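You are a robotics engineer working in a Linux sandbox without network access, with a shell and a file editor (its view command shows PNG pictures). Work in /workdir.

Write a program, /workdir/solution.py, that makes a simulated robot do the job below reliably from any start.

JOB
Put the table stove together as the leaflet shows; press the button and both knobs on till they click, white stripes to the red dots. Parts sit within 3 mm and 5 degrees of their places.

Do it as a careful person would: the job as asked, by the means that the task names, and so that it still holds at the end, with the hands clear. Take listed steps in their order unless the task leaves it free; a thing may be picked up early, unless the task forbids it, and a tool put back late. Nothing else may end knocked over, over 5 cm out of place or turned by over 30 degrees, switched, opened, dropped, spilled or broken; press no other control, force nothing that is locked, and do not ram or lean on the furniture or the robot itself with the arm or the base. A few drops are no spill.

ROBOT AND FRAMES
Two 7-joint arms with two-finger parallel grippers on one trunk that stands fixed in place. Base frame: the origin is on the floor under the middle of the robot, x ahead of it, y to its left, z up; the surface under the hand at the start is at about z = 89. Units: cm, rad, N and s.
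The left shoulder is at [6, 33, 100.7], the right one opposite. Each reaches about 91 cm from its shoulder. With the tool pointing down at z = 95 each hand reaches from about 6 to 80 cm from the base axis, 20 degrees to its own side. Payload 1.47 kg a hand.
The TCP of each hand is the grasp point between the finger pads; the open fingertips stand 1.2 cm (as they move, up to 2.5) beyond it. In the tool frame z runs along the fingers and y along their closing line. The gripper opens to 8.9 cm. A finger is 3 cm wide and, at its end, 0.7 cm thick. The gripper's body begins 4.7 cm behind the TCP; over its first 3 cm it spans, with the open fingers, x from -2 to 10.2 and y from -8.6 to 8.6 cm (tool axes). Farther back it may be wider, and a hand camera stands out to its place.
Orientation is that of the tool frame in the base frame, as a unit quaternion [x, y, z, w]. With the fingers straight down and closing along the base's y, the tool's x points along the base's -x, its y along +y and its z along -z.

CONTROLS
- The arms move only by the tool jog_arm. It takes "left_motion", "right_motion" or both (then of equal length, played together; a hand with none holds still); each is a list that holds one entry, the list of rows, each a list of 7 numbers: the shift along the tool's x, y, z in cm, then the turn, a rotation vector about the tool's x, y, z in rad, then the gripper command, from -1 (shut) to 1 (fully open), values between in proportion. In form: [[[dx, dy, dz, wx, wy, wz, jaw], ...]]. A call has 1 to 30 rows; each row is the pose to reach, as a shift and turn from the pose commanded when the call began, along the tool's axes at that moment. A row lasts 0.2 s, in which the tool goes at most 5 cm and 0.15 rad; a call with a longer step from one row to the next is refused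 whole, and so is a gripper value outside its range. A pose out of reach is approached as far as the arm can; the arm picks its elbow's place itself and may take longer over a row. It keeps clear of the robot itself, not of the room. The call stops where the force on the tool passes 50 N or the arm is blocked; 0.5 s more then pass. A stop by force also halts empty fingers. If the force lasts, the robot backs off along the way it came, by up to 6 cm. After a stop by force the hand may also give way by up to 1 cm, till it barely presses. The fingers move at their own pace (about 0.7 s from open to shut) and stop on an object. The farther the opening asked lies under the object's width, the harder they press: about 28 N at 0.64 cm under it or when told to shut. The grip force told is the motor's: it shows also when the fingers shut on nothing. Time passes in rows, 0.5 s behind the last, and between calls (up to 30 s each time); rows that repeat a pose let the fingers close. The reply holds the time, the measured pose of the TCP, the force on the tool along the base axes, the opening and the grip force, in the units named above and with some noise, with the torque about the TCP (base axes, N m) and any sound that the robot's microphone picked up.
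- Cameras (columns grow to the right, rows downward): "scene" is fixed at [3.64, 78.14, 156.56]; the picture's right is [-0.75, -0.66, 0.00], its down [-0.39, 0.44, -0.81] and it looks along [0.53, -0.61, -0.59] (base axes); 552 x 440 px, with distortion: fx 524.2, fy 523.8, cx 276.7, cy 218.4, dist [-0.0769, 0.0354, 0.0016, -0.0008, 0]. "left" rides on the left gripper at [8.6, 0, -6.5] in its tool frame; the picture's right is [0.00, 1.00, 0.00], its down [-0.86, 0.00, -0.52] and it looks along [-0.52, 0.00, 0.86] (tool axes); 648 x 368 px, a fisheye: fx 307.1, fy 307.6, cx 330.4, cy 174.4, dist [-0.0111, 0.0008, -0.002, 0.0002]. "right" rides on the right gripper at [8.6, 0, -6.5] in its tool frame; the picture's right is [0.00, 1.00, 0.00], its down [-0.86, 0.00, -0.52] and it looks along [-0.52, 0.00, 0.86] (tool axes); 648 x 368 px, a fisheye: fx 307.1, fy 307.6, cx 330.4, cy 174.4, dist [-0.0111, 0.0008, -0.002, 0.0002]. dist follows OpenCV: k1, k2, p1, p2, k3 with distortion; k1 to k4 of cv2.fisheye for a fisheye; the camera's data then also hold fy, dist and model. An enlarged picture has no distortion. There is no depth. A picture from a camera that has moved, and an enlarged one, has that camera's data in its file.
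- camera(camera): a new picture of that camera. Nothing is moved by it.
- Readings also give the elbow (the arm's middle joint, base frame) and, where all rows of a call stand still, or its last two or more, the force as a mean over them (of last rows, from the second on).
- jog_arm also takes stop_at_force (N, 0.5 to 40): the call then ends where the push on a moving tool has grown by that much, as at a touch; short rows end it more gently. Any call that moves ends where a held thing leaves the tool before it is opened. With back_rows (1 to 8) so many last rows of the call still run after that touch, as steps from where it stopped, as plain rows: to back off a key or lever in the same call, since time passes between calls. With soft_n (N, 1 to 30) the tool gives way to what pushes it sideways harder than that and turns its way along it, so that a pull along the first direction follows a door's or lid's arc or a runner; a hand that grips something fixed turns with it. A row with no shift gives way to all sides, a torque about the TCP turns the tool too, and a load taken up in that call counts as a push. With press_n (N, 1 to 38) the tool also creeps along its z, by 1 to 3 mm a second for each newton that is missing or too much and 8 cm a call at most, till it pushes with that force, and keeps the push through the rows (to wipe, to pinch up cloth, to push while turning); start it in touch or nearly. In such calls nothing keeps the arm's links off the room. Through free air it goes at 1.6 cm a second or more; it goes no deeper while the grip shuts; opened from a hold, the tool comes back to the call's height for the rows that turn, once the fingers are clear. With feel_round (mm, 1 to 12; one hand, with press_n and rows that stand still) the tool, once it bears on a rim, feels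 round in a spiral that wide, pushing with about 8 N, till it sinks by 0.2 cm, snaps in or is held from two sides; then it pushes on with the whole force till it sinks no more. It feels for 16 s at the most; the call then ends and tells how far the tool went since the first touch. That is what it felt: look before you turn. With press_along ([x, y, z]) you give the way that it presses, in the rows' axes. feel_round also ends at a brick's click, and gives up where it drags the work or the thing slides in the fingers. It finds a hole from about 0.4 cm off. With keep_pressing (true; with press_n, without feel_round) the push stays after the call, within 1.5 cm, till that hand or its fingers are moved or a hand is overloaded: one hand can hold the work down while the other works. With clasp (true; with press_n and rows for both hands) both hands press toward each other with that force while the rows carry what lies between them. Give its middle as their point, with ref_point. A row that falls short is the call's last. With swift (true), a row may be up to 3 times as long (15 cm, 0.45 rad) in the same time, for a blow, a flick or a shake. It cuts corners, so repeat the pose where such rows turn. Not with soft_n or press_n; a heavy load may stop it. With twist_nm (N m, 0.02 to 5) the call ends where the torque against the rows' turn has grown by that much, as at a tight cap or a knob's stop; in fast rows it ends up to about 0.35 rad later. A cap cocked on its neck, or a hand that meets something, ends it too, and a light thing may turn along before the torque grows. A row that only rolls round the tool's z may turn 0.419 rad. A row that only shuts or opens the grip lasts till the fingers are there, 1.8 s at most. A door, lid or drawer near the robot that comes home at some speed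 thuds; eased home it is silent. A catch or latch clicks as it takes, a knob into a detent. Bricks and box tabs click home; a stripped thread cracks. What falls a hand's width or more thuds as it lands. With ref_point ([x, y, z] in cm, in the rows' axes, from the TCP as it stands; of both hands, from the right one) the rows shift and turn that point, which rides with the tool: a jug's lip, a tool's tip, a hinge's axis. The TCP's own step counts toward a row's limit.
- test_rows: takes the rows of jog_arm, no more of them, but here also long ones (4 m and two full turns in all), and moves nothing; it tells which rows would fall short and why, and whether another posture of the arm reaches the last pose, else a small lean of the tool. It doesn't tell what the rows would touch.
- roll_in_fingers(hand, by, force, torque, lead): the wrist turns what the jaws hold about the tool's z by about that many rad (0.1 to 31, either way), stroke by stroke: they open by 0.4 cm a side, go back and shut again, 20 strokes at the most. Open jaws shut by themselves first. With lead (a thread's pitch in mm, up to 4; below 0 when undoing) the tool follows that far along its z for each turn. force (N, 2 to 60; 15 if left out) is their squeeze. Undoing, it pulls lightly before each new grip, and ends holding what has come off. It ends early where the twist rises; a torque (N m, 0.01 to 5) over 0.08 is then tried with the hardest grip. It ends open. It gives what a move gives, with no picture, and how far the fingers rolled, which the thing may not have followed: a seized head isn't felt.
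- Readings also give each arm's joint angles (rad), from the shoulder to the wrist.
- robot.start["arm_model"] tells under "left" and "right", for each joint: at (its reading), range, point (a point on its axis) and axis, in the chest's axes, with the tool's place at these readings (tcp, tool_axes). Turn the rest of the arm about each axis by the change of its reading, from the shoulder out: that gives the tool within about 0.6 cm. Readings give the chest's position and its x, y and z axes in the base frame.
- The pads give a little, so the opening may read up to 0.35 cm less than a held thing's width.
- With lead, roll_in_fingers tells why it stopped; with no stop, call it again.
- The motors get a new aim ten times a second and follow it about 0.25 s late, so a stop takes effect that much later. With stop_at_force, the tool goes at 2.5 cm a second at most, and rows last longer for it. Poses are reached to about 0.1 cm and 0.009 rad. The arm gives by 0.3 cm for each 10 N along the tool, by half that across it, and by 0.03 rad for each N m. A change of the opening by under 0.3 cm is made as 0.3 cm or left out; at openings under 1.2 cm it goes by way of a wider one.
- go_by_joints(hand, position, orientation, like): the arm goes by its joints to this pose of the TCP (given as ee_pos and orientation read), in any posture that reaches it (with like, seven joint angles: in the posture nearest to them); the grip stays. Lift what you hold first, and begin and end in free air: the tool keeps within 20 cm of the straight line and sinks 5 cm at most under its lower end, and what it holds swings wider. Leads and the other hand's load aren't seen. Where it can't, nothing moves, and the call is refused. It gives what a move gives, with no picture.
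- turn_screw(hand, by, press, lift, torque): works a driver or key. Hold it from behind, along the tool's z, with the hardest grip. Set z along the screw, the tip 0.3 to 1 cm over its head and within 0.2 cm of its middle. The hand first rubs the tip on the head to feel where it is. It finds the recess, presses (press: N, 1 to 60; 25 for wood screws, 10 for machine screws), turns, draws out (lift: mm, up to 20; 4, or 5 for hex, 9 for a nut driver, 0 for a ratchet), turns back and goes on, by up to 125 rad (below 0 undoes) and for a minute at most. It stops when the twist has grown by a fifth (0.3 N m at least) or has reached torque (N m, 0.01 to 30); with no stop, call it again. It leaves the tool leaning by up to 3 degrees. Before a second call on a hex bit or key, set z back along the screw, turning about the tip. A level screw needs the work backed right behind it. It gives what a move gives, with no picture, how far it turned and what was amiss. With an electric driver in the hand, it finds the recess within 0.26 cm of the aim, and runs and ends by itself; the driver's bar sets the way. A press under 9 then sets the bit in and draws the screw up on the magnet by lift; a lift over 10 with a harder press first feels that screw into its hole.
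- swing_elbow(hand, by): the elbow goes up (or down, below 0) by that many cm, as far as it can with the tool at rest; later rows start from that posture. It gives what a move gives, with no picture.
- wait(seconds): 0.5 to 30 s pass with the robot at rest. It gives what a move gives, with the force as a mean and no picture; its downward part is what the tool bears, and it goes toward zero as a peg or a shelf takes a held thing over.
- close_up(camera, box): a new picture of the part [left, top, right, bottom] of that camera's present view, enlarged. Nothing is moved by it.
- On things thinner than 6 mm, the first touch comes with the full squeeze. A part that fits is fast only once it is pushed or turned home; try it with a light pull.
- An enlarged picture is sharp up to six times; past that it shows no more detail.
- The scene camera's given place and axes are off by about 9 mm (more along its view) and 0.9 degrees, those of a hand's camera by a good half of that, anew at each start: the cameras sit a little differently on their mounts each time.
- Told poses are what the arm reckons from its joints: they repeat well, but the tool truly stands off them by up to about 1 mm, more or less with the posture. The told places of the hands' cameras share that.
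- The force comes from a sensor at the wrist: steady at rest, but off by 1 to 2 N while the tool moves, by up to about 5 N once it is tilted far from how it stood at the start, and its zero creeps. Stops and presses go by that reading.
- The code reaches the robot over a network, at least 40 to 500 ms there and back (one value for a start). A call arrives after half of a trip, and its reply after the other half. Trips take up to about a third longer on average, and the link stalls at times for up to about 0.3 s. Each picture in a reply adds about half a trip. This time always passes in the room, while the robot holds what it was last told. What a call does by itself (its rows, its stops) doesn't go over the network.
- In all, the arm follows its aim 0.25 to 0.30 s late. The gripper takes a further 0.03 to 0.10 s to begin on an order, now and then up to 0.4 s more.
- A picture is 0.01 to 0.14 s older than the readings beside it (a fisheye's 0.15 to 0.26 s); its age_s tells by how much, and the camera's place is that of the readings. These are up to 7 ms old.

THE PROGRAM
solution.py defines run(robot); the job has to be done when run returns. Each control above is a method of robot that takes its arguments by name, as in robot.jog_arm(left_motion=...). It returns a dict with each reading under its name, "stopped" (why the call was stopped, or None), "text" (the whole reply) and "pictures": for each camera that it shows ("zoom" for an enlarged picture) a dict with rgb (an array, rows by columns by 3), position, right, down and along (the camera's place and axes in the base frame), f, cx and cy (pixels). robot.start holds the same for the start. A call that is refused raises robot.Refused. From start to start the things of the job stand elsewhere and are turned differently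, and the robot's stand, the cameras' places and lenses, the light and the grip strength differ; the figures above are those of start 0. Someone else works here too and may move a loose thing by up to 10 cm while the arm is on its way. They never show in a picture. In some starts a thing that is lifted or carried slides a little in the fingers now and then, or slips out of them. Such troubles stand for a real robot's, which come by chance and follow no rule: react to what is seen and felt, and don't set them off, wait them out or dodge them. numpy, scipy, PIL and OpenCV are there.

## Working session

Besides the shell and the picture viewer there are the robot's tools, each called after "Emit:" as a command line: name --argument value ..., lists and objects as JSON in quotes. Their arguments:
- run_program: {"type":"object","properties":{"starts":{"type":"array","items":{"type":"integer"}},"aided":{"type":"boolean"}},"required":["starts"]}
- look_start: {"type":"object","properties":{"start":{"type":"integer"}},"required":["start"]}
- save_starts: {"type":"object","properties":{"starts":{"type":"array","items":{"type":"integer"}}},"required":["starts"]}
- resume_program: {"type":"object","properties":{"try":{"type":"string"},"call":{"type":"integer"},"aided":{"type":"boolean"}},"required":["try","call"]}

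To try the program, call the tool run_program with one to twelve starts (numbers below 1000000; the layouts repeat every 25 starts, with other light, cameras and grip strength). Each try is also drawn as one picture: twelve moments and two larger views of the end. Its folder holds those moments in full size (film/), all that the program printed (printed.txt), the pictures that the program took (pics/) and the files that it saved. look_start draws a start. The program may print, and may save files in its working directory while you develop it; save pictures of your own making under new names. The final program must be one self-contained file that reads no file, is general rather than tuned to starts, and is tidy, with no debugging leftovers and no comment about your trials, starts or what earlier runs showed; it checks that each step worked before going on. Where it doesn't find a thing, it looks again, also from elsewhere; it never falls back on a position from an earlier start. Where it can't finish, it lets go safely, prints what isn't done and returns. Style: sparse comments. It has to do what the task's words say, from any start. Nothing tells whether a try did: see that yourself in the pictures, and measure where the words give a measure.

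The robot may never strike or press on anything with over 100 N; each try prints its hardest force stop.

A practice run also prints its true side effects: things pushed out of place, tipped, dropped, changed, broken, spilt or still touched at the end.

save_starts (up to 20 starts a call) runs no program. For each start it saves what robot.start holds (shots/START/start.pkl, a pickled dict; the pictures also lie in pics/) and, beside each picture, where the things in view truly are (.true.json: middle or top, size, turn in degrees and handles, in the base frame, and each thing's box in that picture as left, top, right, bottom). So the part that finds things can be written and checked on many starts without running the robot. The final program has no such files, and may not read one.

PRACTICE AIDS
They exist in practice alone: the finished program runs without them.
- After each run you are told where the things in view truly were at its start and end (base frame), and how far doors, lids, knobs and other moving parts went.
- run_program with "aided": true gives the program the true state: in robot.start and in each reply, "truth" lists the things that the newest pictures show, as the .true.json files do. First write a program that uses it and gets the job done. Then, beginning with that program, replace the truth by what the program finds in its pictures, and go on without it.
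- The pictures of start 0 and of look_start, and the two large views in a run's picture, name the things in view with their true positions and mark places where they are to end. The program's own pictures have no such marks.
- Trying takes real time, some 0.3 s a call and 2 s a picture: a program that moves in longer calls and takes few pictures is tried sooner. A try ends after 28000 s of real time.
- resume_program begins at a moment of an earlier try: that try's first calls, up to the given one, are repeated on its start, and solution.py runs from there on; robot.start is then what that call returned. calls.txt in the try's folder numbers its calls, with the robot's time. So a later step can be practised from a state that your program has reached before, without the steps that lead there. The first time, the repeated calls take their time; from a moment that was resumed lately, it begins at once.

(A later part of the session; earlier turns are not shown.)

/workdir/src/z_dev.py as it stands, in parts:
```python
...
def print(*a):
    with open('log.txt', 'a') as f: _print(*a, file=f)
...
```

Emit:
run_program --starts '[86,100,101,102,103,109]' --aided true

```text
start 86: the program ran to its end; ended at 637 s after 356 calls; force stops 0; side effects: none; picture: runs/021_start86/film.png
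truly, at the start (base frame, cm): table stove middle [62.3, 9.1, 92.6], turned -97.0 degrees; brass mixing tube middle [45.7, 49.6, 90.5], turned -94.0 degrees; large burner crown middle [53.1, 48.4, 90.9], turned -94.0 degrees; large burner lid middle [53.2, 40.3, 90.1], turned 167.0 degrees; stove grate middle [69.4, 45.9, 91.8], turned 45.0 degrees; brass mixing tube middle [46.6, -18.4, 90.5], turned 26.0 degrees; small burner crown middle [53.3, -21.4, 90.9], turned 81.0 degrees; small burner lid middle [53.0, -28.9, 90.1], turned -91.0 degrees; stove grate middle [73.9, -27.0, 91.8], turned -107.0 degrees; stove knob middle [45.0, 38.6, 90.6], turned -94.0 degrees; stove knob middle [45.5, -29.5, 90.6], turned -91.0 degrees; igniter button middle [45.6, -23.7, 90.1], turned -91.0 degrees
truly, at the end (base frame, cm): table stove middle [62.3, 9.1, 92.6], turned -97.0 degrees; large burner crown middle [65.8, 18.6, 96.5], turned 140.0 degrees; large burner lid middle [65.8, 18.6, 98.1], turned 145.0 degrees; stove grate middle [65.8, 18.6, 97.6], turned -7.0 degrees; stove grate middle [63.4, -0.9, 97.6], turned -97.0 degrees; stove knob middle [52.9, 15.7, 96.2], turned -97.0 degrees; stove knob middle [51.6, 5.0, 96.2], turned -97.0 degrees; igniter button middle [54.0, 24.2, 95.8], turned -100.0 degrees; grey stove parts tray middle [58.8, 43.2, 89.5], turned -94.0 degrees; white stove parts tray middle [59.1, -24.3, 89.5], turned -91.0 degrees

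start 100: the program ran to its end; ended at 513 s after 339 calls; force stops 0; side effects: none; picture: runs/021_start100/film.png
truly, at the start (base frame, cm): table stove middle [54.3, 8.6, 92.6], turned -91.0 degrees; brass mixing tube middle [44.4, 46.4, 90.5], turned -90.0 degrees; large burner crown middle [51.9, 45.7, 90.9], turned -90.0 degrees; large burner lid middle [55.1, 36.6, 90.1], turned 111.0 degrees; stove grate middle [72.0, 43.6, 91.8], turned 166.0 degrees; brass mixing tube middle [40.3, -19.3, 90.5], turned -174.0 degrees; small burner crown middle [49.5, -19.2, 90.9], turned -90.0 degrees; small burner lid middle [49.5, -28.8, 90.1], turned -90.0 degrees; stove grate middle [69.9, -26.5, 91.8], turned -159.0 degrees; stove knob middle [44.4, 35.4, 90.6], turned -90.0 degrees; stove knob middle [42.0, -29.5, 90.6], turned -90.0 degrees; igniter button middle [42.0, -23.7, 90.1], turned -90.0 degrees; white stove parts tray middle [55.5, -24.0, 89.5], turned -90.0 degrees; grey stove parts tray middle [57.9, 40.9, 89.5], turned -90.0 degrees
truly, at the end (base frame, cm): table stove middle [54.3, 8.6, 92.6], turned -91.0 degrees; large burner crown middle [56.9, 18.4, 96.5], turned -121.0 degrees; large burner lid middle [56.9, 18.3, 98.1], turned 170.0 degrees; stove grate middle [56.8, 18.4, 97.6], turned 179.0 degrees; small burner crown middle [56.5, -1.2, 96.5], turned -76.0 degrees; small burner lid middle [56.5, -1.2, 98.1], turned -16.0 degrees; stove grate middle [56.4, -1.2, 97.6], turned 179.0 degrees; stove knob middle [44.3, 14.2, 96.2], turned -91.0 degrees; stove knob middle [44.1, 3.4, 96.2], turned -91.0 degrees; igniter button middle [44.5, 22.8, 95.8], turned -72.0 degrees; white stove parts tray middle [55.5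, -24.0, 89.5], turned -90.0 degrees; grey stove parts tray middle [57.9, 40.9, 89.5], turned -90.0 degrees

start 101: the program ran to its end; ended at 571 s after 356 calls; force stops 0; side effects: none; picture: runs/021_start101/film.png
truly, at the start (base frame, cm): table stove middle [63.9, 9.0, 92.6], turned -86.0 degrees; brass mixing tube middle [52.1, 49.2, 90.5], turned -95.0 degrees; large burner crown middle [59.6, 47.9, 90.9], turned -95.0 degrees; large burner lid middle [58.8, 38.3, 90.1], turned -95.0 degrees; stove grate middle [75.8, 45.1, 91.8], turned -23.0 degrees; brass mixing tube middle [52.8, -19.2, 90.5], turned 106.0 degrees; small burner crown middle [57.9, -20.9, 90.9], turned -84.0 degrees; small burner lid middle [58.9, -30.5, 90.1], turned -84.0 degrees; stove grate middle [82.0, -26.3, 91.8], turned 74.0 degrees; stove knob middle [51.3, 38.2, 90.6], turned -95.0 degrees; stove knob middle [51.5, -31.9, 90.6], turned -84.0 degrees; igniter button middle [50.9, -26.2, 90.1], turned -84.0 degrees; white stove parts tray middle [64.3, -25.1, 89.5], turned -84.0 degrees
truly, at the end (base frame, cm): table stove middle [63.9, 9.0, 92.6], turned -86.0 degrees; large burner crown middle [65.5, 18.9, 96.5], turned -121.0 degrees; large burner lid middle [65.5, 19.0, 98.1], turned -61.0 degrees; stove grate middle [65.5, 19.0, 97.6], turned 4.0 degrees; small burner crown middle [66.9, -0.5, 96.5], turned -65.0 degrees; small burner lid middle [66.9, -0.6, 98.1], turned -5.0 degrees; stove grate middle [67.0, -0.5, 97.6], turned 94.0 degrees; stove knob middle [53.4, 13.7, 96.2], turned -86.0 degrees; stove knob middle [54.2, 2.9, 96.2], turned -86.0 degrees; igniter button middle [52.8, 22.3, 95.8], turned -64.0 degrees; white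 stove parts tray middle [64.3, -25.1, 89.5], turned -84.0 degrees; grey stove parts tray middle [65.2, 42.6, 89.5], turned -95.0 degrees

start 102: the program ran to its end; ended at 613 s after 368 calls; force stops 0; side effects: none; picture: runs/021_start102/film.png
truly, at the start (base frame, cm): table stove middle [58.0, 9.5, 92.6], turned -94.0 degrees; brass mixing tube middle [40.8, 49.6, 90.5], turned -92.0 degrees; large burner crown middle [48.3, 48.6, 90.9], turned -92.0 degrees; large burner lid middle [49.4, 40.3, 90.1], turned 70.0 degrees; stove grate middle [68.3, 40.1, 91.8], turned -96.0 degrees; brass mixing tube middle [43.1, -18.9, 90.5], turned -88.0 degrees; small burner crown middle [49.2, -18.7, 90.9], turned -17.0 degrees; small burner lid middle [50.9, -28.9, 90.1], turned -88.0 degrees; stove grate middle [69.5, -24.6, 91.8], turned 136.0 degrees; stove knob middle [40.4, 38.6, 90.6], turned -92.0 degrees; stove knob middle [43.5, -29.9, 90.6], turned -88.0 degrees; igniter button middle [43.3, -24.1, 90.1], turned -88.0 degrees; white stove parts tray middle [56.8, -23.9, 89.5], turned -88.0 degrees; grey stove parts tray middle [54.1, 43.6, 89.5], turned -92.0 degrees
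truly, at the end (base frame, cm): table stove middle [58.0, 9.5, 92.6], turned -94.0 degrees; large burner crown middle [61.0, 19.1, 96.5], turned -51.0 degrees; large burner lid middle [61.0, 19.1, 98.1], turned 14.0 degrees; stove grate middle [61.1, 19.1, 97.6], turned -94.0 degrees; stove grate middle [59.5, -0.5, 97.6], turned 85.0 degrees; stove knob middle [48.3, 15.6, 96.2], turned -94.0 degrees; stove knob middle [47.5, 4.9, 96.2], turned -94.0 degrees; igniter button middle [49.0, 24.2, 95.8], turned -107.0 degrees; grey stove parts tray middle [54.1, 43.6, 89.5], turned -92.0 degrees; white stove parts tray middle [56.8, -23.9, 89.5], turned -88.0 degrees

start 103: the program ran to its end; ended at 614 s after 378 calls; force stops 0; side effects: none; picture: runs/021_start103/film.png
truly, at the start (base frame, cm): table stove middle [60.7, -6.5, 92.6], turned -90.0 degrees; brass mixing tube middle [46.5, 33.1, 90.5], turned -87.0 degrees; large burner crown middle [54.1, 32.9, 90.9], turned -87.0 degrees; large burner lid middle [55.9, 23.4, 90.1], turned 133.0 degrees; stove grate middle [71.6, 26.4, 91.8], turned 74.0 degrees; brass mixing tube middle [49.9, -34.3, 90.5], turned -70.0 degrees; small burner crown middle [58.5, -37.0, 90.9], turned -85.0 degrees; small burner lid middle [56.7, -46.4, 90.1], turned -85.0 degrees; stove grate middle [70.2, -40.4, 92.0], turned -85.0 degrees; stove knob middle [47.2, 22.2, 90.6], turned -87.0 degrees; stove knob middle [49.3, -47.8, 90.6], turned -85.0 degrees; igniter button middle [48.8, -42.1, 90.1], turned -85.0 degrees; grey stove parts tray middle [60.3, 28.4, 89.5], turned -87.0 degrees
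truly, at the end (base frame, cm): table stove middle [60.7, -6.5, 92.6], turned -90.0 degrees; large burner crown middle [63.0, 3.3, 96.5], turned -176.0 degrees; large burner lid middle [63.0, 3.3, 98.1], turned 178.0 degrees; stove grate middle [63.0, 3.4, 97.6], turned 90.0 degrees; small burner crown middle [63.0, -16.3, 96.5], turned -70.0 degrees; small burner lid middle [63.0, -16.3, 98.1], turned 5.0 degrees; stove grate middle [63.0, -16.3, 97.6], turned -90.0 degrees; stove knob middle [50.6, -1.1, 96.2], turned -90.0 degrees; stove knob middle [50.6, -11.9, 96.2], turned -90.0 degrees; igniter button middle [50.6, 7.5, 95.8], turned -55.0 degrees; grey stove parts tray middle [60.3, 28.4, 89.5], turned -87.0 degrees; white stove parts tray middle [62.3, -41.1, 89.5], turned -85.0 degrees

start 109: the program ran to its end; ended at 657 s after 362 calls; force stops 0; side effects: none; picture: runs/021_start109/film.png
truly, at the start (base frame, cm): table stove middle [62.4, 14.9, 92.6], turned -91.0 degrees; brass mixing tube middle [46.9, 54.4, 90.5], turned -94.0 degrees; large burner crown middle [54.3, 53.2, 90.9], turned -94.0 degrees; large burner lid middle [55.0, 44.1, 90.1], turned -66.0 degrees; stove grate middle [70.6, 45.1, 91.8], turned -17.0 degrees; brass mixing tube middle [43.0, -8.0, 90.1], turned -73.0 degrees; small burner crown middle [56.5, -15.2, 90.9], turned -49.0 degrees; small burner lid middle [54.5, -23.8, 90.1], turned -90.0 degrees; stove grate middle [68.5, -19.0, 92.0], turned -90.0 degrees; stove knob middle [46.2, 43.4, 90.6], turned -94.0 degrees; stove knob middle [47.0, -24.5, 90.6], turned -90.0 degrees; igniter button middle [47.0, -18.7, 90.1], turned -90.0 degrees; grey stove parts tray middle [60.0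, 48.0, 89.5], turned -94.0 degrees
truly, at the end (base frame, cm): table stove middle [62.4, 14.9, 92.6], turned -91.0 degrees; large burner crown middle [64.8, 24.7, 96.5], turned -124.0 degrees; large burner lid middle [64.9, 24.7, 98.1], turned -81.0 degrees; stove grate middle [64.8, 24.8, 97.6], turned 0.0 degrees; small burner crown middle [64.6, 5.1, 96.5], turned -35.0 degrees; small burner lid middle [64.6, 5.1, 98.1], turned -76.0 degrees; stove grate middle [64.6, 5.1, 97.6], turned -90.0 degrees; stove knob middle [52.4, 20.4, 96.2], turned -90.0 degrees; stove knob middle [52.2, 9.7, 96.2], turned -91.0 degrees; igniter button middle [52.4, 29.0, 95.8], turned -46.0 degrees; grey stove parts tray middle [60.0, 48.0, 89.5], turned -94.0 degrees; window handle middle [35.7, -54.8, 142.7], turned to 0.0 degrees (shut 0.0, open 90.0)
truly, parts that move: window handle turns from 0 (shut) to 90 (open) degrees: 0 at the start, 0 to 0 on the way, 0 at the end
```

```bash
cd /workdir && python3 tmp/rep.py runs/021_* | cut -c1-210
```

```text
== runs/021_start100
   grate/right | examined 1.0 [ 69.801 -26.67   89.091   0.01    0.022   0.369] TRUE d=[0.038 0.184 0.11 ] yaw -69.0 tilt 1
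   knob/left | lowered [0.017 0.028 0.598] F [-0.1  0.   1. ] w 1.2
   knob/left | 266 jog_arm ['the left tool went since the first touch: [-0.1, 0.0, -0.6]', 'heard: snap', 'stopped in row 8 (left hand): it sank and bears again, or is held from two sides; the commanded pose is
   knob/left | felt [ 0.014  0.013 -0.001] F [ 2.8 -0.7  0.8] w 1.2
   knob/left | pull 0.0 [ 0.9 -0.2  0.8]
   knob/right | pull 0.0 [-1.  -0.6 -1.1]
   button/left | pull -0.01 [-0.6 -0.7 -1.6]
   button/left | END calls 339 cpu 24.3 elbow 17.2
== runs/021_start101
   knob/left | held 0.83 0.84 [-0.085  0.054 -0.147  0.002  0.004 -0.008] w 1.2 TRUE d=[ 0.028 -0.007  0.059] yaw -6.0 tilt 0
   knob/left | lowered [ 0.032 -0.012  0.521] F [ 0.   0.6 -0.1] w 1.2
   knob/left | 282 jog_arm ['the left tool went since the first touch: [-0.11, 0.01, -0.13]', 'heard: snap', 'stopped in row 8 (left hand): it sank and bears again, or is held from two sides; the commanded pose
   knob/left | felt [ 0.011  0.001 -0.048] F [1.4 0.2 0.1] w 1.2
   knob/left | pull 0.0 [-0.4  0.7 -1.2]
   knob/right | pull 0.0 [-0.8 -0.4 -1.5]
   button/left | pull 0.0 [-0.9 -1.1 -2.1]
   button/left | END calls 356 cpu 23.7 elbow 17.0
== runs/021_start102
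   large lid/left | examine 0.0 None
   large lid/left | survey 1.00(55.2,47.0,89.3)
   knob/left | pull 0.0 [-1.1  0.3 -1.3]
   knob/right | pull 0.0 [-1.2 -0.7 -1.1]
   button/left | pull 0.0 [-0.4 -1.3 -1.2]
   button/left | END calls 368 cpu 24.9 elbow 18.8
== runs/021_start103
   large crown/left | examine 0.08 [51.79 30.31 89.42]
   large crown/left | survey 0.88(48.0,30.0,89.3)
   large crown/left | gripped left w 5.48 F 27.4 turn 1.13 lean 0.39 gap 0.25
   knob/left | pull 0.0 [-1.2 -0.1 -1.2]
   knob/right | lowered [-0.007  0.006  0.502] F [-0.1  0.   0.2] w 1.2
   knob/right | 336 jog_arm ['the right tool went since the first touch: [-0.07, -0.03, -0.12]', 'heard: snap', 'stopped in row 8 (right hand): it sank and bears again, or is held from two sides; the commanded 
   knob/right | felt [-0.014  0.033 -0.087] F [1.5 0.6 0.7] w 1.2
   knob/right | pull 0.0 [ 0.3 -0.2  0. ]
   button/left | pull 0.01 [ 0.3 -0.3 -1.2]
   button/left | END calls 378 cpu 26.5 elbow 27.6
== runs/021_start109
   tube/right | ELBOW 76 [2.01, -41.41, 129.0] [39.11, -10.14, 104.66]
   tube/right | ELBOW 78 [2.01, -41.41, 129.0] [39.2, -10.22, 104.64]
   large crown/left | examine 0.53 [54.33 53.23 89.43]
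   knob/left | pull 0.0 [-0.3 -0.5 -0.6]
   knob/right | pull 0.0 [-1.9 -1.5 -2.3]
   button/left | ELBOW 331 [-4.29, -42.58, 126.89] [27.99, -25.17, 121.97]
   button/left | pull 0.0 [ 0.4  0.6 -0.7]
   button/left | END calls 362 cpu 22.7 elbow 9.4
== runs/021_start86
   tube/left | survey 1.00(45.5,49.8,89.3) 0.54(45.7,39.4,89.3) 0.47(39.4,32.5,89.3)
   knob/left | pull 0.0 [-0.6  0.6 -1.1]
   knob/right | pull 0.0 [ 0.1  0.  -1.2]
   button/left | pull 0.01 [-1.3 -2.  -2.4]
   button/left | END calls 356 cpu 26.3 elbow 13.0
```

```bash
cd /workdir && for f in runs/0{09,10,12,13,14,15,21}*/log.txt; do awk -v f=$f '/^STEP/{s=$2" "$3" "$4" "$5} /^ gripped/{g=$2" turn "$8" lean "$10} /^ lowered/{l=$0} /went since/{ match($0,/touch: \[[^]]*\]/); print substr(f,6,12), s, g, substr(l,1,32), substr($0,RSTART,RLENGTH)}' $f; done; python3 - <<'E'
import glob,re,numpy as np
A=[]
for f in glob.glob('/workdir/runs/0[12]*/log.txt'):
    if f.split('/')[-2][:3] not in ('012','013','014','015','021'): continue
    s=''
    for l in open(f):
        if l.startswith('STEP'): s=l
        if l.startswith(' check') and 'knob' in s or l.startswith(' check') and 'button' in s:
            A.append([('knob' in s)]+list(np.array(re.findall(r'\[([^\]]*)\]',l)[0].split(),float)))
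A=np.array(A); print('knob check mean',A[A[:,0]==1,1:].mean(0).round(3),'button',A[A[:,0]==0,1:].mean(0).round(3))
E
```

```text
009_start7/l knob on the left left turn 0.05 lean 0.00  lowered [0.037 0.016 0.596] F [ touch: [-0.04, 0.01, -0.5]
009_start9/l knob on the right right turn -0.21 lean 0.00  lowered [0.042 0.014 0.533] F [ touch: [-0.08, -0.12, 0.04]
010_start11/ tube on the left left turn -1.18 lean 0.00  lowered [ 0.025 -0.029  0.968]  touch: [-0.2, 0.08, 0.0]
010_start26/ knob on the left left turn -0.20 lean 0.01  lowered [-0.003 -0.014  0.575]  touch: [-0.12, -0.04, -0.44]
010_start29/ knob on the left left turn -0.13 lean 0.00  lowered [ 0.014 -0.028  0.592]  touch: [-0.11, -0.01, -0.12]
010_start8/l knob on the right right turn 0.03 lean 0.00  lowered [0.001 0.004 0.553] F [ touch: [-0.09, -0.1, 0.04]
013_start33/ knob on the right right turn 0.03 lean 0.00  lowered [0.034 0.    0.58 ] F [ touch: [-0.04, 0.02, -0.61]
013_start34/ knob on the right right turn -0.20 lean 0.00  lowered [0.027 0.002 0.516] F [ touch: [-0.02, 0.02, -0.49]
013_start36/ knob on the right right turn -0.12 lean 0.00  lowered [ 0.069 -0.013  0.566]  touch: [-0.06, 0.0, -0.61]
013_start54/ knob on the left left turn -0.13 lean 0.00  lowered [0.019 0.015 0.532] F [ touch: [-0.12, -0.03, -0.13]
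014_start56/ knob on the left left turn 0.06 lean 0.00  lowered [ 0.018 -0.004  0.58 ]  touch: [-0.11, -0.01, -0.13]
014_start59/ knob on the left left turn -0.32 lean 0.00  lowered [ 0.11  -0.018  0.318]  touch: [-0.12, 0.05, 0.06]
014_start59/ knob on the right right turn -0.20 lean 0.00  lowered [ 0.124 -0.003  0.405]  touch: [-0.08, -0.1, 0.06]
015_start8/l knob on the right right turn 0.03 lean 0.00  lowered [ 0.012 -0.002  0.579]  touch: [-0.03, 0.02, -0.49]
021_start100 knob on the left left turn -0.08 lean 0.00  lowered [0.017 0.028 0.598] F [ touch: [-0.1, 0.0, -0.6]
021_start101 knob on the left left turn -0.22 lean 0.00  lowered [ 0.032 -0.012  0.521]  touch: [-0.11, 0.01, -0.13]
021_start103 knob on the right right turn 0.42 lean 0.00  lowered [-0.007  0.006  0.502]  touch: [-0.07, -0.03, -0.12]
knob check mean [ 0.017  0.006  0.054 -0.     0.005 -0.   ] button [ 0.014  0.009  0.033 -0.    -0.001  0.   ]
```

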